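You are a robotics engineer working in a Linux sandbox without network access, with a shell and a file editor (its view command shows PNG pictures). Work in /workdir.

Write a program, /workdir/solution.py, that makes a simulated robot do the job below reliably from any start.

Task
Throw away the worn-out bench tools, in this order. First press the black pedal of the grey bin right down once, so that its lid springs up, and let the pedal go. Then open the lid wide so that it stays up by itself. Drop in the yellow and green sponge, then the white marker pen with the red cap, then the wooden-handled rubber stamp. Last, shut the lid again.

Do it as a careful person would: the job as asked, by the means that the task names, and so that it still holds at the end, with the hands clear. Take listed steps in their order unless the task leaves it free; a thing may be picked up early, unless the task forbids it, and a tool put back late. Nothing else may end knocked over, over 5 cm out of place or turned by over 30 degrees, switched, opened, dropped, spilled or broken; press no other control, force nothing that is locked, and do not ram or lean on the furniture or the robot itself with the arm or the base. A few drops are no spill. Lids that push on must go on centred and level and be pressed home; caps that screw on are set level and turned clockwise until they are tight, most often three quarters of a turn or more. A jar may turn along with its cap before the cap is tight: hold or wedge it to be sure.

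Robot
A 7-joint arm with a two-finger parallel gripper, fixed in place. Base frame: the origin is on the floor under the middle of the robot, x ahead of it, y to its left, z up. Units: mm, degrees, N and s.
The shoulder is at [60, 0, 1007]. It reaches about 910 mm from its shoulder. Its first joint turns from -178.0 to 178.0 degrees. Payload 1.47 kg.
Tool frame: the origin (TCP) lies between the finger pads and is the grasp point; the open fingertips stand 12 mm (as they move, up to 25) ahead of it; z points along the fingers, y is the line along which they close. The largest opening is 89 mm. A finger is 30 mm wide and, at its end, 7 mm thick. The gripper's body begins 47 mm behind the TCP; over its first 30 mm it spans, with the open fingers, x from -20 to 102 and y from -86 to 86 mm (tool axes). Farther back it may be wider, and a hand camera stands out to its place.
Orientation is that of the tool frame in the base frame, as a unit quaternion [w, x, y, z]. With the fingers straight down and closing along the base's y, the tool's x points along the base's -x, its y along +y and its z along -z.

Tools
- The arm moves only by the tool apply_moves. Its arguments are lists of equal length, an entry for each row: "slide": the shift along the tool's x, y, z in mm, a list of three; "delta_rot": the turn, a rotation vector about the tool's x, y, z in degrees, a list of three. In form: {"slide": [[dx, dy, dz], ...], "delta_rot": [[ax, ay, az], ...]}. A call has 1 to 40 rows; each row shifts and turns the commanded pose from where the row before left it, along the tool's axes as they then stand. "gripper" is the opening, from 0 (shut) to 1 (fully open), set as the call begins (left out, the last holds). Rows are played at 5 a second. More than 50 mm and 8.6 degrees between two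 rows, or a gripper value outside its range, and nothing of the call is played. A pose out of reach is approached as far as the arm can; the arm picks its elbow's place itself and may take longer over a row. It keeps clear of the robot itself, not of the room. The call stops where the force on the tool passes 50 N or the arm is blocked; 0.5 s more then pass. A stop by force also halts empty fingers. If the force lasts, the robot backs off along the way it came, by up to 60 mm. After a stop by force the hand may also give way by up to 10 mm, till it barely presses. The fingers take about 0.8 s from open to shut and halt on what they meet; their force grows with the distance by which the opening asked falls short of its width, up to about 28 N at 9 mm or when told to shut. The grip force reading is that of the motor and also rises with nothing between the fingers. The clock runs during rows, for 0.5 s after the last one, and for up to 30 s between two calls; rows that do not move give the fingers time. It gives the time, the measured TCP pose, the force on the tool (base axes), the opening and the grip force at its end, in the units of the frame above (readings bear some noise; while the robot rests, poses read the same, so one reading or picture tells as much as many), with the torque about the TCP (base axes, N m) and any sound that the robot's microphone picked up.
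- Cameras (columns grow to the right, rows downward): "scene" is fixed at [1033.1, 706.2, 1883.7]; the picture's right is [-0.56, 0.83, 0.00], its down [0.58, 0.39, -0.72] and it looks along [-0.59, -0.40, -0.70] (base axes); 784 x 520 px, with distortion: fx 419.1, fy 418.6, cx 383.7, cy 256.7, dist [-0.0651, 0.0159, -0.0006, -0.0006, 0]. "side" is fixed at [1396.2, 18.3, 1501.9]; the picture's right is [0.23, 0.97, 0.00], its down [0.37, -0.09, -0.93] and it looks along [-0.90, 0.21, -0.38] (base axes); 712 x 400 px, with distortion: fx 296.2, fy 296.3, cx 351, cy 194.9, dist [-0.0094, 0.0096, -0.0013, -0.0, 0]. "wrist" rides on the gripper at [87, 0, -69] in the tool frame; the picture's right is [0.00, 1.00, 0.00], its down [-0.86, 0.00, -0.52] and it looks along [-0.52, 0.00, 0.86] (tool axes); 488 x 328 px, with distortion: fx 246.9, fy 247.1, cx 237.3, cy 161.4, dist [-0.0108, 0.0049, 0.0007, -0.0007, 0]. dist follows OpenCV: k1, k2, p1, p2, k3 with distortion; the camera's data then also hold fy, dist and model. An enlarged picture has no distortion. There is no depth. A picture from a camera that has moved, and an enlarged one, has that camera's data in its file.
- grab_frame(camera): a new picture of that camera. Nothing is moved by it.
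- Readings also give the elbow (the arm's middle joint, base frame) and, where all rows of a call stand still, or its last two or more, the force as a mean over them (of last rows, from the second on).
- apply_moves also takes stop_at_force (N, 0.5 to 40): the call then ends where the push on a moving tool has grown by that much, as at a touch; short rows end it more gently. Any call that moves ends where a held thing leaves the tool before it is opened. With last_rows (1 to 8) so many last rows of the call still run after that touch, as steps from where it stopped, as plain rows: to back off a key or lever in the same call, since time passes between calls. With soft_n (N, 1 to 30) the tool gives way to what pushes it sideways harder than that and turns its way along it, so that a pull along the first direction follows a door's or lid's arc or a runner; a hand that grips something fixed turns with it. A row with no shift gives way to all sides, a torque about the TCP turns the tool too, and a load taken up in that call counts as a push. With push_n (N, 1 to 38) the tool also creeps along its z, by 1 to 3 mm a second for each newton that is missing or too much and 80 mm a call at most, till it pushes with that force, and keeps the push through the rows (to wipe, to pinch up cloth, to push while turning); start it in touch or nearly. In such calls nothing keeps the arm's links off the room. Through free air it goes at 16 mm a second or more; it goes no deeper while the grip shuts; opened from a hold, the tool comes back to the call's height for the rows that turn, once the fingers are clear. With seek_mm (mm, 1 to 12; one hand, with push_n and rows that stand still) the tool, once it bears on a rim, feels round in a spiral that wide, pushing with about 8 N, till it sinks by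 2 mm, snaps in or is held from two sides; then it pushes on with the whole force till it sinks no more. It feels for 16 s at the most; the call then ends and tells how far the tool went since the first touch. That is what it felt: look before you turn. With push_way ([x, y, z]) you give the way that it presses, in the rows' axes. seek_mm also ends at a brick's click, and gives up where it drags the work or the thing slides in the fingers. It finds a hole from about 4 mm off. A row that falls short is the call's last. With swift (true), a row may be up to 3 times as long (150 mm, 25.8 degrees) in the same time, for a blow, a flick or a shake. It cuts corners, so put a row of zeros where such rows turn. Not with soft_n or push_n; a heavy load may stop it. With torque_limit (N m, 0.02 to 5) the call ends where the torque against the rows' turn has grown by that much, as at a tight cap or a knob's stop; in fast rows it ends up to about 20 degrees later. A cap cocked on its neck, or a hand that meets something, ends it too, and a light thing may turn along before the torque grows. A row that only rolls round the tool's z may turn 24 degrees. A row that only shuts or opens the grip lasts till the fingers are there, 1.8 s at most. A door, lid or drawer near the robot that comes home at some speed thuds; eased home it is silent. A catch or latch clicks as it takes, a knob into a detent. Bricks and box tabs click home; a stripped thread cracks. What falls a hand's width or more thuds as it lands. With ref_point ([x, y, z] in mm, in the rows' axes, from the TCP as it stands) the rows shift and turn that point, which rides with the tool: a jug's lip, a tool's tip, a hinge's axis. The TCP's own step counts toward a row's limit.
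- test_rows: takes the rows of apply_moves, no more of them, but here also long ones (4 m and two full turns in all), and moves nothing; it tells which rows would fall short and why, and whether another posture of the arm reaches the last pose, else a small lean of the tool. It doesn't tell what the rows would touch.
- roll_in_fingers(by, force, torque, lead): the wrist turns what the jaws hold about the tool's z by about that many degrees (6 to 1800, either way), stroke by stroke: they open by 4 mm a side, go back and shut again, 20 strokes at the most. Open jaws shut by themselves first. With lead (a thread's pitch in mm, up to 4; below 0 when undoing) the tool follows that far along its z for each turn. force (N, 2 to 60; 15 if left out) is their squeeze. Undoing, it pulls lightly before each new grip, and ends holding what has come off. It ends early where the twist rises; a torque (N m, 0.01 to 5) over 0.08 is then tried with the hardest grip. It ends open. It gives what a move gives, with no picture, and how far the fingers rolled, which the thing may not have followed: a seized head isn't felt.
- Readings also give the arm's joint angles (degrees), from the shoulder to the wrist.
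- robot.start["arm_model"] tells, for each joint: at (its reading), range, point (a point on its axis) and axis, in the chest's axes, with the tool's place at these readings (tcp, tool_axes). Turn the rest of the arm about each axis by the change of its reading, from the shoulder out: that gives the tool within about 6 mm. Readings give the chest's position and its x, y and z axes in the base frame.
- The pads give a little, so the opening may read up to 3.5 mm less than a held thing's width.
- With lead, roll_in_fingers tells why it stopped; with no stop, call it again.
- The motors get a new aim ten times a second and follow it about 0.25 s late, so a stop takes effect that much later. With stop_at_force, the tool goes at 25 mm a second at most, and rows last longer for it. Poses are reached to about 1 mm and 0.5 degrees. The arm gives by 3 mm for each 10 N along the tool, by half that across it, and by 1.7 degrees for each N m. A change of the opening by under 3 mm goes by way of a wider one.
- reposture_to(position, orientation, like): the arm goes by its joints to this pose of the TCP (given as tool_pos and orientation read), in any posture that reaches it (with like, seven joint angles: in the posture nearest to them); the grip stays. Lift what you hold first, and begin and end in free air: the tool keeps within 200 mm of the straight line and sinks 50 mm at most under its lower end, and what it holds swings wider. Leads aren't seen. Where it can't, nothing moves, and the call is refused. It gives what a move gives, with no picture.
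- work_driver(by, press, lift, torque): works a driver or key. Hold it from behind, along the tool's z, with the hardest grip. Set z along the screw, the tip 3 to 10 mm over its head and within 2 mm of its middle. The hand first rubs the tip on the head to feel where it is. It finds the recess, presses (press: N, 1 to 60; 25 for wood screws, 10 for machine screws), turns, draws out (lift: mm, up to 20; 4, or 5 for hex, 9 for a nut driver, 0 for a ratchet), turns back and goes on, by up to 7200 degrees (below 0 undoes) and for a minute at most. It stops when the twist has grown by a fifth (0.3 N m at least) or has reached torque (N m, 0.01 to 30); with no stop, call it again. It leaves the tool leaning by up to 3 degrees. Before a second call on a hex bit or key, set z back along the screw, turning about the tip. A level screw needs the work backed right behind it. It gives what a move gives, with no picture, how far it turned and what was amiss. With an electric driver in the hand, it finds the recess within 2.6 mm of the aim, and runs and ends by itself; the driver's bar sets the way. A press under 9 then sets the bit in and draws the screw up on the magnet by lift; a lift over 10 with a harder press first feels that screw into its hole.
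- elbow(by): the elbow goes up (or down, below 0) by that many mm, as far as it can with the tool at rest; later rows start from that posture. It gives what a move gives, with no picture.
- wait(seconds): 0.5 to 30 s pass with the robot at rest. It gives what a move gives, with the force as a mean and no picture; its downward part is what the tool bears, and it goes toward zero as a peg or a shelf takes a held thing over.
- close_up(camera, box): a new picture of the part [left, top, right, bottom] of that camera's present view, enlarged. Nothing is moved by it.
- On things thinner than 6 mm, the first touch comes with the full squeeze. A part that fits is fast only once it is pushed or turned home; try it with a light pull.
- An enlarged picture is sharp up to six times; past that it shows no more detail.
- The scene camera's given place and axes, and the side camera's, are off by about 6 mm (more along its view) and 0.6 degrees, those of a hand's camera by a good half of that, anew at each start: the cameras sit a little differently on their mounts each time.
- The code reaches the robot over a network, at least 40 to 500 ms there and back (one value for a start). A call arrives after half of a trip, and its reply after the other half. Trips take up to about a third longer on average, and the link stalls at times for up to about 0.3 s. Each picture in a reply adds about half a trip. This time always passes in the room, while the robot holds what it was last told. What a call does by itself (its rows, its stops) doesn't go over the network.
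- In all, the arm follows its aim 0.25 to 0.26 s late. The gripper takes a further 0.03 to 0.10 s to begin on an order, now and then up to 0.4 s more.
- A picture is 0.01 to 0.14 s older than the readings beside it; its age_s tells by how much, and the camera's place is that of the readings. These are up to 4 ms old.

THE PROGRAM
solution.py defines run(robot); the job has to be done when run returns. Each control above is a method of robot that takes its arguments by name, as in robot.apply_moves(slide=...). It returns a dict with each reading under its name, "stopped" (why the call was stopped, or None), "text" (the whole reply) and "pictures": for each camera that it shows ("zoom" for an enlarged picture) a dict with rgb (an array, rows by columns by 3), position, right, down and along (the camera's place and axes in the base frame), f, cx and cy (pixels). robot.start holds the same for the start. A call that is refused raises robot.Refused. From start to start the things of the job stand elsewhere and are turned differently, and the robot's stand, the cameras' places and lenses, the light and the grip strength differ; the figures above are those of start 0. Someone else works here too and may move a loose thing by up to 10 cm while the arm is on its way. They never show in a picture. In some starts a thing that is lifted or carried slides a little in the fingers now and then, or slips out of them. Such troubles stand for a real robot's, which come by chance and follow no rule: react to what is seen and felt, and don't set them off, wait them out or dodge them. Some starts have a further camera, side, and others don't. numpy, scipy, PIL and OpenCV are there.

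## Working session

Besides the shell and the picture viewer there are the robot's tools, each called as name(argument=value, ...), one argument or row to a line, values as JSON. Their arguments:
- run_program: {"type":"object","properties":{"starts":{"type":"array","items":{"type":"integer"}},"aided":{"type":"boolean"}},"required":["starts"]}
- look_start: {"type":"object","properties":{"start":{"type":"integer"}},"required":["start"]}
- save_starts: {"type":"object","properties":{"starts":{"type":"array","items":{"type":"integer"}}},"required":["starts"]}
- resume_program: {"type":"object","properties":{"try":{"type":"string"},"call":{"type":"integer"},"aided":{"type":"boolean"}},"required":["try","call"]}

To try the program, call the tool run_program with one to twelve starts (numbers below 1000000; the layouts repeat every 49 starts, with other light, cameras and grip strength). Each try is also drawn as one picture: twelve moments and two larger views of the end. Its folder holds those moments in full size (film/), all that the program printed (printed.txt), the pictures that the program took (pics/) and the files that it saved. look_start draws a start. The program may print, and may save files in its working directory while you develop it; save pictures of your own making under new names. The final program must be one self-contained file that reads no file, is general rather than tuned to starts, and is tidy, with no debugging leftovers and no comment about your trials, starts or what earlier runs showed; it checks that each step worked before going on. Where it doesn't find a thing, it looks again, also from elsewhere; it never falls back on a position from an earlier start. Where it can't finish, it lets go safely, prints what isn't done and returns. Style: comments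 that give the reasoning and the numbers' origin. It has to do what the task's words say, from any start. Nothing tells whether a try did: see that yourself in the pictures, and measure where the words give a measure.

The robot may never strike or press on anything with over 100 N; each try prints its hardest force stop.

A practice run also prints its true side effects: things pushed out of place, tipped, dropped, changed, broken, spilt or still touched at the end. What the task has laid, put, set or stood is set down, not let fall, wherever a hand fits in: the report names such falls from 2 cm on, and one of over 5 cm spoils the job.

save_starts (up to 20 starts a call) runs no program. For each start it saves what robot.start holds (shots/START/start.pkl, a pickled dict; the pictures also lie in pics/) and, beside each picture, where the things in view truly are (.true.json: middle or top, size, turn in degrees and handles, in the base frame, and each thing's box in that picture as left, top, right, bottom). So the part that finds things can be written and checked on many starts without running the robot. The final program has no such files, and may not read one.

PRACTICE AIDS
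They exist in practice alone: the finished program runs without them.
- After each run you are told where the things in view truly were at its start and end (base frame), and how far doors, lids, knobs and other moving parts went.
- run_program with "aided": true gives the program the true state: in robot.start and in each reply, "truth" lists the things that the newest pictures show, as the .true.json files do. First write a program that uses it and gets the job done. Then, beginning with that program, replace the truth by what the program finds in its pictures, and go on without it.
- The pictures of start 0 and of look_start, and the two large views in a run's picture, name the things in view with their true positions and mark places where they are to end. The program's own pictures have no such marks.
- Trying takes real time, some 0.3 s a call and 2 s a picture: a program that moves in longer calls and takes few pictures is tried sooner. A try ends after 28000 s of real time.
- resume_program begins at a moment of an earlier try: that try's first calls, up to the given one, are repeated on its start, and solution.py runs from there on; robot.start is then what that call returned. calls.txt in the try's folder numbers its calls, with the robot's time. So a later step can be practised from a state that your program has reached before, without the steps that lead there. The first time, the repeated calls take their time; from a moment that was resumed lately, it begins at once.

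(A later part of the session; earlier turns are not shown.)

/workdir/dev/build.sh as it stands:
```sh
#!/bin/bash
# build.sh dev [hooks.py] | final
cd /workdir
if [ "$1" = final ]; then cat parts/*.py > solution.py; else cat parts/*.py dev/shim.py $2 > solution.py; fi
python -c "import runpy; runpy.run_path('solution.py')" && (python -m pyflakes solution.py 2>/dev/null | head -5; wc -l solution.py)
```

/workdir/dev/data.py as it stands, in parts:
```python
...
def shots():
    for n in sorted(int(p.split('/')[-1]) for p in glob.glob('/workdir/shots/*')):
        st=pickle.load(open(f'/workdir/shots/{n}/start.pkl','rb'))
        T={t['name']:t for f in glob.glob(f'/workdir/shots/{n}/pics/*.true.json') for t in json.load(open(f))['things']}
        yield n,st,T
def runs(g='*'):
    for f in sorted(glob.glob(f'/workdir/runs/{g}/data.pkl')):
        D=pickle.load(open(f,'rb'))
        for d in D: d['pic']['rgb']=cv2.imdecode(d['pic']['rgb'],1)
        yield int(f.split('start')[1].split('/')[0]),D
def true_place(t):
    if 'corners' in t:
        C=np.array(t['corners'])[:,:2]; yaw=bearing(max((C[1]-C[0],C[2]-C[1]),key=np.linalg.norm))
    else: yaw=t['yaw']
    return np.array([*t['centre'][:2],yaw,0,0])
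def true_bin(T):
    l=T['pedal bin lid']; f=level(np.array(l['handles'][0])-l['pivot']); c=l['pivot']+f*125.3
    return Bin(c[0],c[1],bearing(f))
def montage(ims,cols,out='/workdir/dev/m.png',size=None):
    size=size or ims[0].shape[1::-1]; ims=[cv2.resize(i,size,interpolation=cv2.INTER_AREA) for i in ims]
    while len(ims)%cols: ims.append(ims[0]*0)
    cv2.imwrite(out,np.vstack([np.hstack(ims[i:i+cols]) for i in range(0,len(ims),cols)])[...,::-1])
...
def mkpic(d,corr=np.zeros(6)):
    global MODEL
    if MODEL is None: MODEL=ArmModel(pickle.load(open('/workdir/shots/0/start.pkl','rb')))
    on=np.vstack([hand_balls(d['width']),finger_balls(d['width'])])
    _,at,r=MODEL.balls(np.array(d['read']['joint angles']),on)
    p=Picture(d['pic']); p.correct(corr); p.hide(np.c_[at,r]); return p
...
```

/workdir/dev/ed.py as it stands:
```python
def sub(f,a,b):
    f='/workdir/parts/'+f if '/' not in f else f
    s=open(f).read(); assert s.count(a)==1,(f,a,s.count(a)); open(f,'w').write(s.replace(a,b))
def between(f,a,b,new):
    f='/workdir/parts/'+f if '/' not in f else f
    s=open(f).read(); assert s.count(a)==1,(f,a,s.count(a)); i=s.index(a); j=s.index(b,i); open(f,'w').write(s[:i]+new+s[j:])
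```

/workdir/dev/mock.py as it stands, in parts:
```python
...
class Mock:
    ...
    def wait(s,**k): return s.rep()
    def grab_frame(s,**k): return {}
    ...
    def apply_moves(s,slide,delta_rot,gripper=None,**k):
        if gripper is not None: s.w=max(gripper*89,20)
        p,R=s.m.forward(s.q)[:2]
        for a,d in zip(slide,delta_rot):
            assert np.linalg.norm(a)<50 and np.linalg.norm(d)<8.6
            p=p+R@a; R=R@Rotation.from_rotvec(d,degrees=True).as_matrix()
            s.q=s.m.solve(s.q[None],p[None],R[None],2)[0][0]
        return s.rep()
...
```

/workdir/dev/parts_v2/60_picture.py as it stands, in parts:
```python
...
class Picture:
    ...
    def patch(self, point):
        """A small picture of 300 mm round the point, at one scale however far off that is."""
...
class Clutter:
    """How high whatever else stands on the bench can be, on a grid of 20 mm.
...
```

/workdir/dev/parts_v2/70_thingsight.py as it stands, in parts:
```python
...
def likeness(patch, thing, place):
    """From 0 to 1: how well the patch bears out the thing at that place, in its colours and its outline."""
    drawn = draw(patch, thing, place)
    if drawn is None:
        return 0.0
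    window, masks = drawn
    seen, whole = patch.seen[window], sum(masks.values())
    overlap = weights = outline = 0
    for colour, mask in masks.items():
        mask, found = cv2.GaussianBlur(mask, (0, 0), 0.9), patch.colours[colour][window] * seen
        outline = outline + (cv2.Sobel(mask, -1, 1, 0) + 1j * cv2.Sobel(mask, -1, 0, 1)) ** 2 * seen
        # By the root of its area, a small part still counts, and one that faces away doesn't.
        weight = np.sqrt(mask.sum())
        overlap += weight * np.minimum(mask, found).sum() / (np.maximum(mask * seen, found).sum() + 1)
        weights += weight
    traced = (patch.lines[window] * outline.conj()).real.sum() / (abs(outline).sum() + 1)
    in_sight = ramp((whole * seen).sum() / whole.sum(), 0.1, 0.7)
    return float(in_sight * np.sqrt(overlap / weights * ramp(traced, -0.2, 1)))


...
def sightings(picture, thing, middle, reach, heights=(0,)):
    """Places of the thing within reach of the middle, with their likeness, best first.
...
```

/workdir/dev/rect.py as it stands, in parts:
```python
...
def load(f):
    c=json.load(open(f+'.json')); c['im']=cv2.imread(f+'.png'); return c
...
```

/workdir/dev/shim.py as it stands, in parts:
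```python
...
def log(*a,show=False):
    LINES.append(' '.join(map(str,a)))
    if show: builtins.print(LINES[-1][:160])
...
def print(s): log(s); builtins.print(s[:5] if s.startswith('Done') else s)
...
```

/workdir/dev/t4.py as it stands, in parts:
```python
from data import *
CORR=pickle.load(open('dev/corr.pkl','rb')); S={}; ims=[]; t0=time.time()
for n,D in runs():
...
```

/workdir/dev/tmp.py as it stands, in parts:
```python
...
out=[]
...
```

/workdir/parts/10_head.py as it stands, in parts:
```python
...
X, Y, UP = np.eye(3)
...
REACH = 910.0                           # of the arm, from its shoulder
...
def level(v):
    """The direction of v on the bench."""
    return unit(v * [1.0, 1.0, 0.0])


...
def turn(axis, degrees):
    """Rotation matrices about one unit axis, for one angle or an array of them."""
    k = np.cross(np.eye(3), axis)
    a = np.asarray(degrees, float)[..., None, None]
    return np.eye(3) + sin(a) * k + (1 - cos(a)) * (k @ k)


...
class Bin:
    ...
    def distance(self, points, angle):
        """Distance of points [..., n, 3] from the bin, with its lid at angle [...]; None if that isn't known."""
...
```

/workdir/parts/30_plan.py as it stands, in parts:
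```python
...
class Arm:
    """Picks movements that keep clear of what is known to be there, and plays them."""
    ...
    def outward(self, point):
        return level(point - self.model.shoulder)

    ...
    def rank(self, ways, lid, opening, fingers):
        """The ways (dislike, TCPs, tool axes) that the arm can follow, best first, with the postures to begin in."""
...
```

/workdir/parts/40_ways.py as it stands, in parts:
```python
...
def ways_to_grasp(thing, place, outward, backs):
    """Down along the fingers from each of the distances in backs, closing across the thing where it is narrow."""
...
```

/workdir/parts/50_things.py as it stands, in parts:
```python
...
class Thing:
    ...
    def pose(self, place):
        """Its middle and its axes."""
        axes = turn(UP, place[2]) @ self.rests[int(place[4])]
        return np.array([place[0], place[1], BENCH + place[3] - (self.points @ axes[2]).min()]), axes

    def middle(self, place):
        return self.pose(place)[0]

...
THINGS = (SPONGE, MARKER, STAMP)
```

```bash
cd /workdir/dev && python - <<'E'
from ed import *
sub('70_thingsight.py','''        overlap += weight * np.minimum(mask, found).sum() / (np.maximum(mask * seen, found).sum() + 1)
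''','''        # A telling colour beside the thing speaks against it. White hardly does: floor, cards and bin are white too.
        stray = np.maximum(found - mask * seen, 0).sum() * (1 if colour in thing.cues else 0.2)
        overlap += weight * np.minimum(mask, found).sum() / ((mask * seen).sum() + stray + 1)
''')
E
cat > t7.py <<'E'
from data import *
import collections
CORR=pickle.load(open('corr.pkl','rb')); S=collections.defaultdict(list); bad=[]
for n,D in runs():
    T={}
    for d in D[::-1]: T.update(d['truth'])
    for d in D:
        if d['cam']=='zoom' or not re.search('start|bin[123]|sponge_far|sponge_near',d['tag']) or (d['cam']!='wrist' and d['tag']!='start'): continue
        p=mkpic(d,CORR[n]*(d['cam']=='wrist'))
        for t in THINGS:
            pl=true_place(T[t.name])
            for H in ((0,),(0,12,24,36)):
                for f,s in sightings(p,t,np.array([60,0,0.]),REACH,H):
                    ok=np.linalg.norm((f-pl)[:2])<(75 if d['cam']=='wrist' else 120)
                    if not ok:
                        S[t.name[:6],d['cam'],len(H)].append(s)
                        if s>.5 and len(H)>1: bad.append((s,t.name[:6]+d['cam'][:2],np.uint8(p.patch(t.middle(f)).rgb)))
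for k,v in sorted(S.items()): print(k,len(v),np.sort(v)[::-1][:5].round(2).tolist())
bad.sort(key=lambda b:-b[0]); ims=[cv2.putText(cv2.resize(b[2],(160,160)),f'{b[1]} {b[0]:.2f}',(2,12),0,.45,(255,255,0)) for b in bad[:16]]
montage(ims,8)
E
cat > t8.py <<'E'
from data import *
class R: pass
rng=np.random.default_rng(1); S={}
for n,st,T in list(shots())[:36]:
    r=R(); r.start=st; arm=Arm(r,Clutter()); B=arm.bin=true_bin(T); arm.lid=94
    for t in THINGS:
        if t.name not in T: continue
        d0=level(np.array(T[t.name]['centre'])-B.foot)
        for gap in (2,15,30,45,60,80):
            d=turn(UP,rng.uniform(-45,45))@d0; pl=np.array([0,0,rng.uniform(0,360),0,rng.integers(len(t.rests))])
            for rad in range(130,350,2):
                pl[:2]=(B.foot+rad*d)[:2]; m,a=t.pose(pl); P=m+t.points@a.T
                if B.distance(np.vstack([P,(P+P[::-1])/2]),94).min()>gap: break
            k=arm.rank(ways_to_grasp(t,pl,arm.outward(m),(90,0)),94,t.opening,True)
            S.setdefault((t.name,gap),[]).append(bool(k))
for t in THINGS: print(t.name,[(g,round(np.mean(v),2)) for (k,g),v in S.items() if k==t.name])
E
export OMP_NUM_THREADS=1; (timeout 560 python t8.py | sed 's/np.float64//g' > t8.txt &) ; timeout 570 python t7.py; cat t8.txt
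```

```text
sponge [(2, (0.64)), (15, (0.94)), (30, (0.94)), (45, (1.0)), (60, (1.0)), (80, (1.0))]
marker pen [(2, (0.83)), (15, (1.0)), (30, (1.0)), (45, (1.0)), (60, (1.0)), (80, (1.0))]
rubber stamp [(2, (0.94)), (15, (1.0)), (30, (1.0)), (45, (1.0)), (60, (1.0)), (80, (1.0))]
```

View /workdir/dev/m.png

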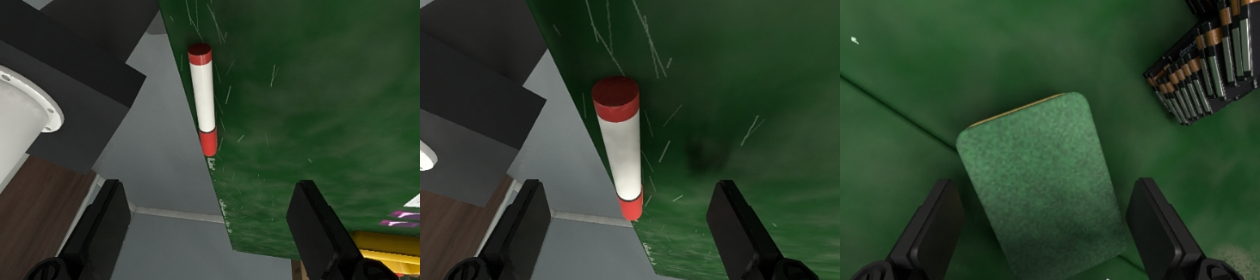

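```bash
cd /workdir/dev && grep -n "stray" ../parts/70_thingsight.py | head -3 && cat > t7.py <<'E'
from data import *
CORR=pickle.load(open('corr.pkl','rb')); out=[]; half=int(sys.argv[1])
for k,(n,D) in enumerate(runs('0[01][780]_*')):
    if k%2!=half: continue
    T={}
    for d in D[::-1]: T.update(d['truth'])
    for d in D:
        if d['cam']=='zoom' or not re.search('start|bin[13]|sponge_far',d['tag']) or (d['cam']!='wrist' and d['tag']!='start'): continue
        p=mkpic(d,CORR[n]*(d['cam']=='wrist'))
        for t in THINGS:
            pl=true_place(T[t.name])
            for f,s in sightings(p,t,np.array([60,0,0.]),REACH,(0,18,36)):
                if np.linalg.norm((f-pl)[:2])>(75 if d['cam']=='wrist' else 120): out.append((s,t.name[:6],d['cam'],np.uint8(p.patch(t.middle(f)).rgb)))
    pickle.dump(out,open(f't7_{half}.pkl','wb'))
E
export OMP_NUM_THREADS=1; timeout 520 python t7.py 0 & timeout 520 python t7.py 1; wait; python - <<'E'
from data import *
import collections
bad=sorted(sum((pickle.load(open(f't7_{h}.pkl','rb')) for h in (0,1)),[]),key=lambda b:-b[0]); S=collections.defaultdict(list)
for b in bad: S[b[1],b[2]].append(round(b[0],2))
for k,v in sorted(S.items()): print(k,len(v),v[:6])
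montage([cv2.putText(cv2.resize(b[3],(160,160)),f'{b[1]} {b[2][:2]} {b[0]:.2f}',(2,12),0,.45,(255,255,0)) for b in bad[:16]],8,'/workdir/dev/alike.png')
E
```

```text
37:        stray = np.maximum(found - mask * seen, 0).sum() * (1 if colour in thing.cues else 0.2)
38:        overlap += weight * np.minimum(mask, found).sum() / ((mask * seen).sum() + stray + 1)
('marker', 'scene') 6 [0.5, 0.46, 0.42, 0.4, 0.37, 0.34]
('marker', 'side') 2 [0.43, 0.39]
('marker', 'wrist') 6 [0.44, 0.44, 0.42, 0.39, 0.35, 0.29]
('rubber', 'scene') 34 [0.49, 0.47, 0.45, 0.45, 0.43, 0.43]
('rubber', 'side') 22 [0.64, 0.56, 0.49, 0.49, 0.49, 0.48]
('rubber', 'wrist') 47 [0.57, 0.54, 0.52, 0.52, 0.5, 0.49]
('sponge', 'scene') 41 [0.47, 0.45, 0.44, 0.44, 0.44, 0.44]
('sponge', 'side') 28 [0.42, 0.41, 0.37, 0.37, 0.35, 0.35]
('sponge', 'wrist') 57 [0.56, 0.53, 0.5, 0.49, 0.49, 0.49]
```

View /workdir/dev/alike.png

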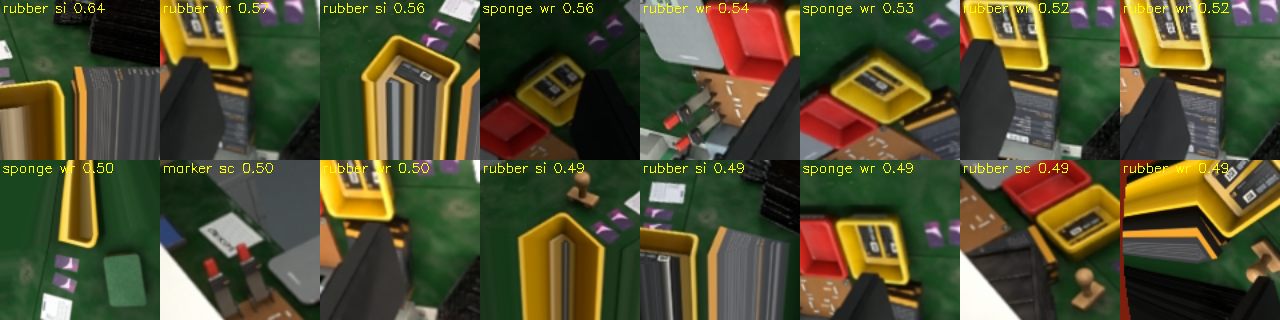

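```bash
cd /workdir && dev/build.sh dev
```

```text
1428 solution.py
```

```bash
cd /workdir/dev && python - <<'E'
from ed import *
between('80_job.py','# Scores that count as seen.','ATTEMPTS = 7','''# Scores that count as seen. The bin scores 0.5 or more, other things under 0.4. To the wrist camera a thing's
# likeness is over 0.7 and a look-alike's under 0.6; the fixed cameras only give hints, which it then checks.
BIN_SEEN, THING_SEEN_NEAR, THING_SEEN_FAR = 0.42, 0.64, 0.57
''')
E
./build.sh dev
```

```text
1428 solution.py
```

run_program(
  starts=[2175,2225,2275,2325,2375,2425,2475,2525,2575,2625,2675,2696],
)

```text
start 2175: the program ran to its end; ended at 268 s after 148 calls; force stops 0; side effects: none; picture: runs/014_start2175/film.png
truly, at the start (base frame, mm): pedal middle [386.0, -481.0, 799.0], turned to -0.0 degrees (shut 0.0, open 6.0); pedal bin lid middle [507.0, -394.0, 1123.0], turned to -0.0 degrees (shut 0.0, open 94.0); sponge middle [100.0, -657.0, 776.0]; marker pen middle [219.0, -502.0, 769.0], turned -135.0 degrees; rubber stamp middle [334.0, -588.0, 799.0], turned 131.0 degrees
truly, at the end (base frame, mm): pedal middle [386.0, -481.0, 799.0], turned to -0.0 degrees (shut 0.0, open 6.0); pedal bin lid middle [507.0, -394.0, 1123.0], turned to -0.0 degrees (shut 0.0, open 94.0); sponge middle [488.0, -385.0, 800.0]; marker pen middle [540.0, -426.0, 793.0], turned 58.0 degrees; rubber stamp middle [486.0, -392.0, 855.0], turned 174.0 degrees
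truly, parts that move: pedal turns from 0 (shut) to 6 (open) degrees: -0 at the start, -0 to 6.5 on the way, -0 at the end; pedal bin lid turns from 0 (shut) to 94 (open) degrees: -0 at the start, -0 to 94 on the way, -0 at the end
Done:
t 268.1 refused 0 press:click

start 2225: the program ran to its end; ended at 270 s after 147 calls; force stops 0; side effects: none; picture: runs/014_start2225/film.png
truly, at the start (base frame, mm): pedal middle [665.0, 336.0, 799.0], turned to -0.0 degrees (shut 0.0, open 6.0); pedal bin lid middle [544.0, 422.0, 1123.0], turned to -0.0 degrees (shut 0.0, open 94.0); sponge middle [615.0, 94.0, 776.0]; marker pen middle [410.0, 100.0, 769.0], turned -90.0 degrees; rubber stamp middle [493.0, 160.0, 799.0], turned -149.0 degrees
truly, at the end (base frame, mm): pedal middle [666.0, 336.0, 799.0], turned to -0.0 degrees (shut 0.0, open 6.0); pedal bin lid middle [544.0, 422.0, 1123.0], turned to -0.0 degrees (shut 0.0, open 94.0); sponge middle [553.0, 429.0, 800.0]; marker pen middle [542.0, 428.0, 824.0], turned -138.0 degrees; rubber stamp middle [552.0, 345.0, 800.0], turned -153.0 degrees
truly, parts that move: pedal turns from 0 (shut) to 6 (open) degrees: -0 at the start, -0 to 6.5 on the way, -0 at the end; pedal bin lid turns from 0 (shut) to 94 (open) degrees: -0 at the start, -0 to 94 on the way, -0 at the end
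Done:
t 269.8 refused 0 press:click press:thud

start 2275: the program ran to its end; ended at 292 s after 155 calls; force stops 0; side effects: none; picture: runs/014_start2275/film.png
truly, at the start (base frame, mm): pedal middle [521.0, 209.0, 799.0], turned to -0.0 degrees (shut 0.0, open 6.0); pedal bin lid middle [548.0, 356.0, 1123.0], turned to -0.0 degrees (shut 0.0, open 94.0); sponge middle [553.0, 102.0, 776.0]; marker pen middle [410.0, 100.0, 769.0], turned -90.0 degrees; rubber stamp middle [737.0, 47.0, 799.0], turned 10.0 degrees
truly, at the end (base frame, mm): pedal middle [521.0, 209.0, 799.0], turned to -0.0 degrees (shut 0.0, open 6.0); pedal bin lid middle [548.0, 356.0, 1123.0], turned to -0.0 degrees (shut 0.0, open 94.0); sponge middle [533.0, 379.0, 800.0]; marker pen middle [499.0, 427.0, 792.0], turned -143.0 degrees; rubber stamp middle [513.0, 301.0, 806.0], turned -119.0 degrees
truly, parts that move: pedal turns from 0 (shut) to 6 (open) degrees: -0 at the start, -0 to 6.5 on the way, -0 at the end; pedal bin lid turns from 0 (shut) to 94 (open) degrees: -0 at the start, -0 to 94 on the way, -0 at the end
Done:
t 291.2 refused 1 press:click press:thud

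start 2325: the program ran to its end; ended at 264 s after 149 calls; force stops 0; side effects: none; picture: runs/014_start2325/film.png
truly, at the start (base frame, mm): pedal middle [458.0, 479.0, 799.0], turned to -0.0 degrees (shut 0.0, open 6.0); pedal bin lid middle [352.0, 584.0, 1123.0], turned to -0.0 degrees (shut 0.0, open 94.0); sponge middle [231.0, 69.0, 776.0]; marker pen middle [260.0, 250.0, 769.0], turned -90.0 degrees; rubber stamp middle [392.0, 94.0, 799.0], turned -137.0 degrees
truly, at the end (base frame, mm): pedal middle [458.0, 480.0, 799.0], turned to -0.0 degrees (shut 0.0, open 6.0); pedal bin lid middle [352.0, 584.0, 1123.0], turned to -0.0 degrees (shut 0.0, open 94.0); sponge middle [351.0, 571.0, 800.0]; marker pen middle [418.0, 593.0, 792.0], turned -105.0 degrees; rubber stamp middle [320.0, 501.0, 842.0], turned -135.0 degrees
truly, parts that move: pedal turns from 0 (shut) to 6 (open) degrees: -0 at the start, -0 to 6.5 on the way, -0 at the end; pedal bin lid turns from 0 (shut) to 94 (open) degrees: -0 at the start, -0 to 94 on the way, -0 at the end
Done:
t 263.6 refused 0 press:click shut_:thud

start 2375: the program ran to its end; ended at 250 s after 148 calls; force stops 0; side effects: none; picture: runs/014_start2375/film.png
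truly, at the start (base frame, mm): pedal middle [293.0, 522.0, 799.0], turned to -0.0 degrees (shut 0.0, open 6.0); pedal bin lid middle [171.0, 608.0, 1123.0], turned to -0.0 degrees (shut 0.0, open 94.0); sponge middle [426.0, 286.0, 776.0]; marker pen middle [219.0, 290.0, 769.0], turned -45.0 degrees; rubber stamp middle [315.0, 422.0, 799.0], turned 125.0 degrees
truly, at the end (base frame, mm): pedal middle [293.0, 522.0, 799.0], turned to -0.0 degrees (shut 0.0, open 6.0); pedal bin lid middle [171.0, 608.0, 1123.0], turned to -0.0 degrees (shut 0.0, open 94.0); sponge middle [184.0, 619.0, 800.0]; marker pen middle [110.0, 623.0, 792.0], turned -110.0 degrees; rubber stamp middle [134.0, 541.0, 800.0], turned 139.0 degrees
truly, parts that move: pedal turns from 0 (shut) to 6 (open) degrees: -0 at the start, -0 to 6.5 on the way, -0 at the end; pedal bin lid turns from 0 (shut) to 94 (open) degrees: -0 at the start, -0 to 94 on the way, -0 at the end
Done:
t 250.0 refused 0 press:click press:thud

start 2425: the program ran to its end; ended at 261 s after 147 calls; force stops 0; side effects: none; picture: runs/014_start2425/film.png
truly, at the start (base frame, mm): pedal middle [273.0, 445.0, 799.0], turned to -0.0 degrees (shut 0.0, open 6.0); pedal bin lid middle [158.0, 540.0, 1123.0], turned to -0.0 degrees (shut 0.0, open 94.0); sponge middle [405.0, 213.0, 776.0]; marker pen middle [219.0, 290.0, 769.0], turned -45.0 degrees; rubber stamp middle [434.0, 324.0, 799.0], turned -8.0 degrees
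truly, at the end (base frame, mm): pedal middle [273.0, 445.0, 799.0], turned to -0.0 degrees (shut 0.0, open 6.0); pedal bin lid middle [159.0, 540.0, 1123.0], turned to -0.0 degrees (shut 0.0, open 94.0); sponge middle [143.0, 548.0, 800.0]; marker pen middle [77.0, 567.0, 793.0], turned -108.0 degrees; rubber stamp middle [147.0, 467.0, 808.0], turned 177.0 degrees
truly, parts that move: pedal turns from 0 (shut) to 6 (open) degrees: -0 at the start, -0 to 6.5 on the way, -0 at the end; pedal bin lid turns from 0 (shut) to 94 (open) degrees: -0 at the start, -0 to 94 on the way, -0 at the end
Done:
t 260.4 refused 0 press:click

start 2475: the program ran to its end; ended at 307 s after 152 calls; force stops 0; side effects: none; picture: runs/014_start2475/film.png
truly, at the start (base frame, mm): pedal middle [291.0, 451.0, 799.0], turned to -0.0 degrees (shut 0.0, open 6.0); pedal bin lid middle [435.0, 488.0, 1123.0], turned to -0.0 degrees (shut 0.0, open 94.0); sponge middle [287.0, 269.0, 776.0]; marker pen middle [310.0, 100.0, 769.0], turned -90.0 degrees; rubber stamp middle [489.0, -22.0, 799.0], turned 105.0 degrees
truly, at the end (base frame, mm): pedal middle [291.0, 451.0, 799.0], turned to -0.0 degrees (shut 0.0, open 6.0); pedal bin lid middle [435.0, 488.0, 1123.0], turned to -0.0 degrees (shut 0.0, open 94.0); sponge middle [426.0, 493.0, 800.0]; marker pen middle [429.0, 423.0, 792.0], turned 9.0 degrees; rubber stamp middle [355.0, 509.0, 832.0], turned 167.0 degrees
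truly, parts that move: pedal turns from 0 (shut) to 6 (open) degrees: -0 at the start, -0 to 6.5 on the way, -0 at the end; pedal bin lid turns from 0 (shut) to 94 (open) degrees: -0 at the start, -0 to 94 on the way, -0 at the end
Done:
t 306.0 refused 0 press:click

start 2525: the program ran to its end; ended at 296 s after 154 calls; force stops 0; side effects: none; picture: runs/014_start2525/film.png
truly, at the start (base frame, mm): pedal middle [272.0, 195.0, 799.0], turned to -0.0 degrees (shut 0.0, open 6.0); pedal bin lid middle [270.0, 344.0, 1123.0], turned to -0.0 degrees (shut 0.0, open 94.0); sponge middle [595.0, -49.0, 776.0]; marker pen middle [431.0, 78.0, 769.0], turned -45.0 degrees; rubber stamp middle [813.0, 245.0, 799.0], turned 88.0 degrees
truly, at the end (base frame, mm): pedal middle [272.0, 195.0, 799.0], turned to -0.0 degrees (shut 0.0, open 6.0); pedal bin lid middle [270.0, 344.0, 1123.0], turned to -0.0 degrees (shut 0.0, open 94.0); sponge middle [266.0, 327.0, 800.0]; marker pen middle [238.0, 402.0, 792.0], turned 21.0 degrees; rubber stamp middle [348.0, 371.0, 806.0], turned 127.0 degrees
truly, parts that move: pedal turns from 0 (shut) to 6 (open) degrees: -0 at the start, -0 to 6.5 on the way, -0 at the end; pedal bin lid turns from 0 (shut) to 94 (open) degrees: -0 at the start, -0 to 94 on the way, -0 at the end
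Done:
t 295.6 refused 0 press:click

start 2575: the program ran to its end; ended at 309 s after 157 calls; force stops 0; side effects: none; picture: runs/014_start2575/film.png
truly, at the start (base frame, mm): pedal middle [223.0, 393.0, 799.0], turned to -0.0 degrees (shut 0.0, open 6.0); pedal bin lid middle [273.0, 534.0, 1123.0], turned to -0.0 degrees (shut 0.0, open 94.0); sponge middle [660.0, 28.0, 776.0]; marker pen middle [431.0, 148.0, 769.0], turned -45.0 degrees; rubber stamp middle [472.0, 358.0, 799.0], turned -130.0 degrees
truly, at the end (base frame, mm): pedal middle [223.0, 393.0, 799.0], turned to -0.0 degrees (shut 0.0, open 6.0); pedal bin lid middle [273.0, 534.0, 1123.0], turned to -0.0 degrees (shut 0.0, open 94.0); sponge middle [316.0, 498.0, 818.0]; marker pen middle [348.0, 513.0, 829.0], turned -115.0 degrees; rubber stamp middle [203.0, 495.0, 800.0], turned -99.0 degrees
truly, parts that move: pedal turns from 0 (shut) to 6 (open) degrees: -0 at the start, -0 to 6.5 on the way, -0 at the end; pedal bin lid turns from 0 (shut) to 94 (open) degrees: -0 at the start, -0 to 94 on the way, -0 at the end
Done:
t 308.4 refused 1 press:click

start 2625: the program ran to its end; ended at 285 s after 154 calls; force stops 0; side effects: none; picture: runs/014_start2625/film.png
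truly, at the start (base frame, mm): pedal middle [235.0, 436.0, 799.0], turned to -0.0 degrees (shut 0.0, open 6.0); pedal bin lid middle [221.0, 584.0, 1123.0], turned to -0.0 degrees (shut 0.0, open 94.0); sponge middle [482.0, 315.0, 776.0]; marker pen middle [290.0, 290.0, 769.0], turned -45.0 degrees; rubber stamp middle [621.0, 447.0, 799.0], turned -64.0 degrees
truly, at the end (base frame, mm): pedal middle [235.0, 436.0, 799.0], turned to -0.0 degrees (shut 0.0, open 6.0); pedal bin lid middle [221.0, 585.0, 1123.0], turned to -0.0 degrees (shut 0.0, open 94.0); sponge middle [213.0, 583.0, 800.0]; marker pen middle [149.0, 602.0, 794.0], turned -96.0 degrees; rubber stamp middle [244.0, 530.0, 800.0], turned 159.0 degrees
truly, parts that move: pedal turns from 0 (shut) to 6 (open) degrees: -0 at the start, -0 to 6.5 on the way, -0 at the end; pedal bin lid turns from 0 (shut) to 94 (open) degrees: -0 at the start, -0 to 94 on the way, -0 at the end
Done:
t 285.0 refused 0 press:click press:thud

start 2675: the program ran to its end; ended at 314 s after 179 calls; force stops 0; side effects: none; picture: runs/014_start2675/film.png
truly, at the start (base frame, mm): pedal middle [272.0, 275.0, 799.0], turned to -0.0 degrees (shut 0.0, open 6.0); pedal bin lid middle [283.0, 423.0, 1123.0], turned to -0.0 degrees (shut 0.0, open 94.0); sponge middle [556.0, -81.0, 776.0]; marker pen middle [431.0, 78.0, 769.0], turned -45.0 degrees; rubber stamp middle [767.0, 210.0, 799.0], turned -37.0 degrees
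truly, at the end (base frame, mm): pedal middle [272.0, 275.0, 799.0], turned to -0.0 degrees (shut 0.0, open 6.0); pedal bin lid middle [283.0, 423.0, 1123.0], turned to -0.0 degrees (shut 0.0, open 94.0); sponge middle [282.0, 416.0, 800.0]; marker pen middle [286.0, 430.0, 824.0], turned -41.0 degrees; rubber stamp middle [329.0, 496.0, 800.0], turned -89.0 degrees
truly, parts that move: pedal turns from 0 (shut) to 6 (open) degrees: -0 at the start, -0 to 6.5 on the way, -0 at the end; pedal bin lid turns from 0 (shut) to 94 (open) degrees: -0 at the start, -0 to 94 on the way, -0 at the end
Done:
t 313.9 refused 5 press:click

start 2696: the program ran to its end; ended at 294 s after 170 calls; force stops 0; side effects: none; picture: runs/014_start2696/film.png
truly, at the start (base frame, mm): pedal middle [584.0, 384.0, 799.0], turned to -0.0 degrees (shut 0.0, open 6.0); pedal bin lid middle [454.0, 456.0, 1123.0], turned to -0.0 degrees (shut 0.0, open 94.0); sponge middle [635.0, 70.0, 776.0]; marker pen middle [360.0, 100.0, 769.0], turned -90.0 degrees; rubber stamp middle [543.0, 85.0, 799.0], turned 72.0 degrees
truly, at the end (base frame, mm): pedal middle [584.0, 384.0, 799.0], turned to -0.0 degrees (shut 0.0, open 6.0); pedal bin lid middle [454.0, 457.0, 1123.0], turned to -0.0 degrees (shut 0.0, open 94.0); sponge middle [463.0, 452.0, 800.0]; marker pen middle [415.0, 463.0, 816.0], turned 161.0 degrees; rubber stamp middle [452.0, 369.0, 806.0], turned -4.0 degrees
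truly, parts that move: pedal turns from 0 (shut) to 6 (open) degrees: -0 at the start, -0 to 6.5 on the way, -0 at the end; pedal bin lid turns from 0 (shut) to 94 (open) degrees: -0 at the start, -0 to 94 on the way, -0 at the end
TROUBLE pick_up_sponge the fingers didn't keep hold of it
Done:
t 293.8 refused 0 press:click shut_:thud
```

```bash
cd /workdir && cat > dev/widths.py <<'E'
import glob,re,sys,numpy as np
for t,mx in (('sponge',80),('marker',40),('rubber',55)):
    out=[]; at=[]
    for f in sorted(glob.glob(f'runs/{sys.argv[1]}/log.txt')):
        s=open(f).read()
        w=[(float(m[2]),float(m[1])) for m in re.finditer(rf'(?:pick_up|throw_away)_{t} .* ([-\d.]+)\] w ([-\d.]+)',s) if float(m[2])<mx]
        if w: out.append(f'{w[0][0]:.0f}>{w[-1][0]:.0f}')
        at+=re.findall(rf'PIC \d+ wrist\n  REFINE {t}.* ([\d.]+)\n',s)
    print(t,' '.join(out),'| at',' '.join(sorted(at)[:5]))
E
python dev/widths.py "014*"; grep -B9 TROUBLE runs/014_start2696/log.txt | cut -c1-140; grep -A22 TROUBLE runs/014_start2696/log.txt | grep -E "SIGHT" | cut -c1-100
```

```text
sponge 30>30 30>29 30>29 28>27 30>29 30>28 31>29 30>29 31>32 29>28 29>28 28>29 | at 0.56 0.58 0.58 0.61 0.63
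marker 17>17 17>17 17>17 16>16 17>17 17>17 17>17 17>16 17>17 17>17 17>17 16>16 | at 0.82 0.83 0.83 0.84 0.84
rubber 31>31 31>31 30>30 31>31 31>31 31>31 31>31 31>30 31>31 31>31 31>31 31>31 | at 0.77 0.79 0.80 0.80 0.80
  SIGHT sponge 1.5s [637.1  71.3  96.    0.    0. ] 0.89
  REFINE sponge [637.4  70.9  95.    0.    0. ] 0.88
   pick_up_sponge apply 100.7 [644.8  40.6 795. ] F [0.2, -0.1, 0.1] w 88.4 [  -4   46    2   78   18   72 -122]  
  PIC 13 wrist
  REFINE sponge [636.5  73.1  96.    0.    0. ] 0.78
   pick_up_sponge apply 103.7 [647.7  39.5 799.7] F [-0.5, -1.6, 6.6] w 28.3 [  -4   46    1   77   17   73 -121]  
   pick_up_sponge apply 106.4 [666.3   9.8 925.6] F [-0.7, 0.6, 0.3] w 25.4 [  -7   45    2   57   15   93 -117]  
   pick_up_sponge apply 108.8 [666.   10.4 926.2] F [0.5, 0.0, 0.2] w 88.7 [  -7   45    2   57   15   93 -118]  
   pick_up_sponge apply 109.6 [666.   10.4 926.2] F [-0.3, 0.0, -0.3] w 88.7 [  -7   45    2   57   15   93 -118]  
TROUBLE pick_up_sponge the fingers didn't keep hold of it
  SIGHT sponge 2.8s [725.4  -6.3  69.   36.    0. ] 0.80 [ 652.3 -226.8  357.    36.     1. ] 0.40
  SIGHT sponge 2.9s [714.9 -22.7  70.   12.    0. ] 0.91 [ 643.1 -243.1  179.    12.     1. ] 0.43 [
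```

```bash
cd /workdir && grep -n -E " 10[0-9]\.[0-9]" runs/014_start2696/calls.txt | cut -c1-110; cat > solution.py <<'E'
import cv2,numpy as np
def run(robot):
    print(robot.start['grip_width'],robot.start['grip_force'])
    ims=[cv2.resize(robot.grab_frame(camera=c)['pictures'][c]['rgb'],(600,400)) for c in ('wrist','scene')]
    cv2.imwrite('now.png',np.hstack(ims)[...,::-1])
    z=[[0,0,0]]*4
    for g in (15,8,0):
        r=robot.apply_moves(slide=z,delta_rot=z,gripper=g/89); print(g,r['grip_width'],r['grip_force'],r['stopped'],r.get('heard'))
E
```

```text
59:59 100.7 s apply_moves
60:60 100.8 s grab_frame
61:61 103.7 s apply_moves
62:62 106.4 s apply_moves
63:63 108.8 s apply_moves
64:64 109.6 s apply_moves
```

resume_program(
  try="014_start2696",
  call=62,
)

```text
start 2696: the program ran to its end; ended at 111 s after 5 calls; force stops 0; side effects: sponge is still touched; picture: runs/015_start2696/film.png
truly, at the start (base frame, mm): pedal middle [584.0, 384.0, 799.0], turned to -0.0 degrees (shut 0.0, open 6.0); pedal bin lid middle [454.0, 456.0, 1123.0], turned to -0.0 degrees (shut 0.0, open 94.0); sponge middle [635.0, 70.0, 776.0]; marker pen middle [360.0, 100.0, 769.0], turned -90.0 degrees; rubber stamp middle [543.0, 85.0, 799.0], turned 72.0 degrees
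truly, at the end (base frame, mm): pedal middle [584.0, 384.0, 799.0], turned to -0.0 degrees (shut 0.0, open 6.0); pedal bin lid middle [324.0, 529.0, 1234.0], turned to 94.0 degrees (shut 0.0, open 94.0); sponge middle [649.0, 15.0, 864.0]; marker pen middle [360.0, 100.0, 769.0], turned -90.0 degrees; rubber stamp middle [543.0, 85.0, 799.0], turned 72.0 degrees; warranty card middle [610.0, -30.0, 760.0], its own corners [[571.0, -1.0, 760.0], [577.0, -65.0, 760.0], [649.0, -59.0, 760.0], [643.0, 5.0, 760.0]], 100% lying open; phone battery middle [812.0, 61.0, 821.0], turned 142.0 degrees; phone battery middle [814.0, 60.0, 816.0], turned 145.0 degrees; phone battery middle [810.0, 57.0, 807.0], turned 150.0 degrees; phone battery middle [813.0, 59.0, 812.0], turned 146.0 degrees; phone battery middle [813.0, 56.0, 803.0], turned 151.0 degrees; phone battery middle [810.0, 53.0, 794.0], turned 159.0 degrees; phone battery middle [814.0, 56.0, 798.0], turned 152.0 degrees; phone battery middle [809.0, 51.0, 789.0], turned 158.0 degrees; phone battery middle [808.0, 50.0, 785.0], turned 158.0 degrees; phone battery middle [808.0, 50.0, 780.0], turned 161.0 degrees
truly, parts that move: pedal turns from 0 (shut) to 6 (open) degrees: -0 at the start, -0 to 6.5 on the way, -0 at the end; pedal bin lid turns from 0 (shut) to 94 (open) degrees: -0 at the start, -0 to 94 on the way, 94 at the end
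25.0 1.4
15 16.0 2.3 None None
8 5.2 18.6 None None
0 5.2 18.4 None None
```

View /workdir/runs/015_start2696/now.png

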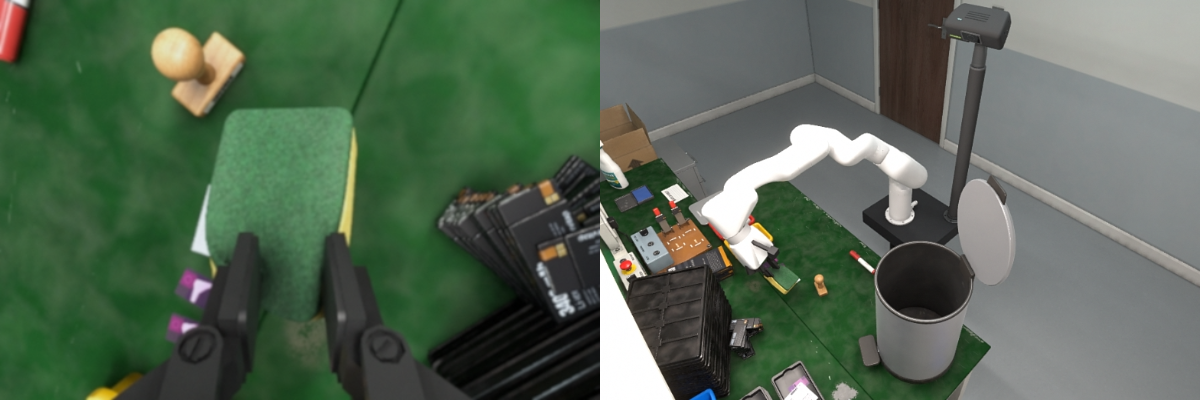

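```bash
cd /workdir && cat parts/[1-3]*.py > solution.py && cat >> solution.py <<'E'
def run(robot):
    st=robot.start; w,x,y,z=st['orientation']; R=Rotation.from_quat([x,y,z,w]).as_matrix(); Z=[[0,0,0]]; ims=[]
    def mv(v,n,**k): return robot.apply_moves(slide=[(np.array(v)/n@R).tolist()]*n,delta_rot=Z*n,**k)
    for g in (54,50,46,42,36):
        a=mv([0,0,0],8,gripper=g/89); b=mv([0,0,140],9)
        mv([-100,0,0],2); c=mv([100,0,0],2); robot.wait(seconds=8)
        p=robot.grab_frame(camera='wrist'); t=[t['centre'] for t in p['truth'] if t['name']=='sponge']
        ims.append(cv2.resize(p['pictures']['wrist']['rgb'],(270,180)))
        print(g,[(r['grip_width'],r['grip_force']) for r in (a,b,c)],a['contact_force'][2],np.round(np.array(t)-c['tool_pos']),b['stopped'],c['stopped'])
        mv([0,0,-140],14); mv([0,0,0],6,gripper=1)
    mv([0,0,140],9)
    for g in (46,42): a=mv([0,0,0],8,gripper=g/89); print('empty',g,a['grip_width'],a['grip_force'])
    cv2.imwrite('now.png',np.hstack(ims)[...,::-1])
E
python -c "import runpy; runpy.run_path('solution.py')" && echo ok
```

```text
ok
```

resume_program(
  try="014_start2696",
  call=60,
  aided=true,
)

```text
start 2696: the program ran to its end; ended at 220 s after 43 calls; force stops 0; side effects: none; picture: runs/016_start2696/film.png
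truly, at the start (base frame, mm): pedal middle [584.0, 384.0, 799.0], turned to -0.0 degrees (shut 0.0, open 6.0); pedal bin lid middle [454.0, 456.0, 1123.0], turned to -0.0 degrees (shut 0.0, open 94.0); sponge middle [635.0, 70.0, 776.0]; marker pen middle [360.0, 100.0, 769.0], turned -90.0 degrees; rubber stamp middle [543.0, 85.0, 799.0], turned 72.0 degrees
truly, at the end (base frame, mm): pedal middle [584.0, 384.0, 799.0], turned to -0.0 degrees (shut 0.0, open 6.0); pedal bin lid middle [324.0, 529.0, 1234.0], turned to 94.0 degrees (shut 0.0, open 94.0); sponge middle [641.0, 79.0, 776.0]; marker pen middle [360.0, 100.0, 769.0], turned -90.0 degrees; rubber stamp middle [543.0, 85.0, 799.0], turned 72.0 degrees; warranty card middle [610.0, -30.0, 760.0], its own corners [[571.0, -1.0, 760.0], [577.0, -65.0, 760.0], [649.0, -59.0, 760.0], [643.0, 5.0, 760.0]], 100% lying open; phone battery middle [812.0, 61.0, 821.0], turned 142.0 degrees; phone battery middle [814.0, 60.0, 816.0], turned 145.0 degrees; phone battery middle [810.0, 57.0, 807.0], turned 150.0 degrees; phone battery middle [813.0, 59.0, 812.0], turned 146.0 degrees; phone battery middle [813.0, 56.0, 803.0], turned 151.0 degrees; phone battery middle [814.0, 56.0, 798.0], turned 152.0 degrees; phone battery middle [810.0, 53.0, 794.0], turned 159.0 degrees; phone battery middle [809.0, 51.0, 789.0], turned 158.0 degrees; phone battery middle [808.0, 50.0, 785.0], turned 158.0 degrees; phone battery middle [808.0, 50.0, 780.0], turned 161.0 degrees
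truly, parts that move: pedal turns from 0 (shut) to 6 (open) degrees: -0 at the start, -0 to 6.5 on the way, -0 at the end; pedal bin lid turns from 0 (shut) to 94 (open) degrees: -0 at the start, -0 to 94 on the way, 94 at the end
54 [(54.7, 4.0), (54.5, 3.5), (54.5, 2.7)] 1.9 [[-10.  31. -24.]] None None
50 [(51.3, 4.6), (50.9, 3.5), (50.9, 3.0)] 2.6 [[-11.  31. -25.]] None None
46 [(48.0, 5.4), (47.7, 3.8), (47.7, 3.6)] 2.3 [[-12.  33. -25.]] None None
42 [(43.9, 5.6), (43.3, 3.7), (43.3, 3.1)] 3.1 [[-12.  34. -29.]] None None
36 [(37.7, 6.1), (37.1, 3.5), (37.1, 3.5)] 3.4 [[-15.  37. -29.]] None None
empty 46 46.1 0.2
empty 42 42.2 0.1
```

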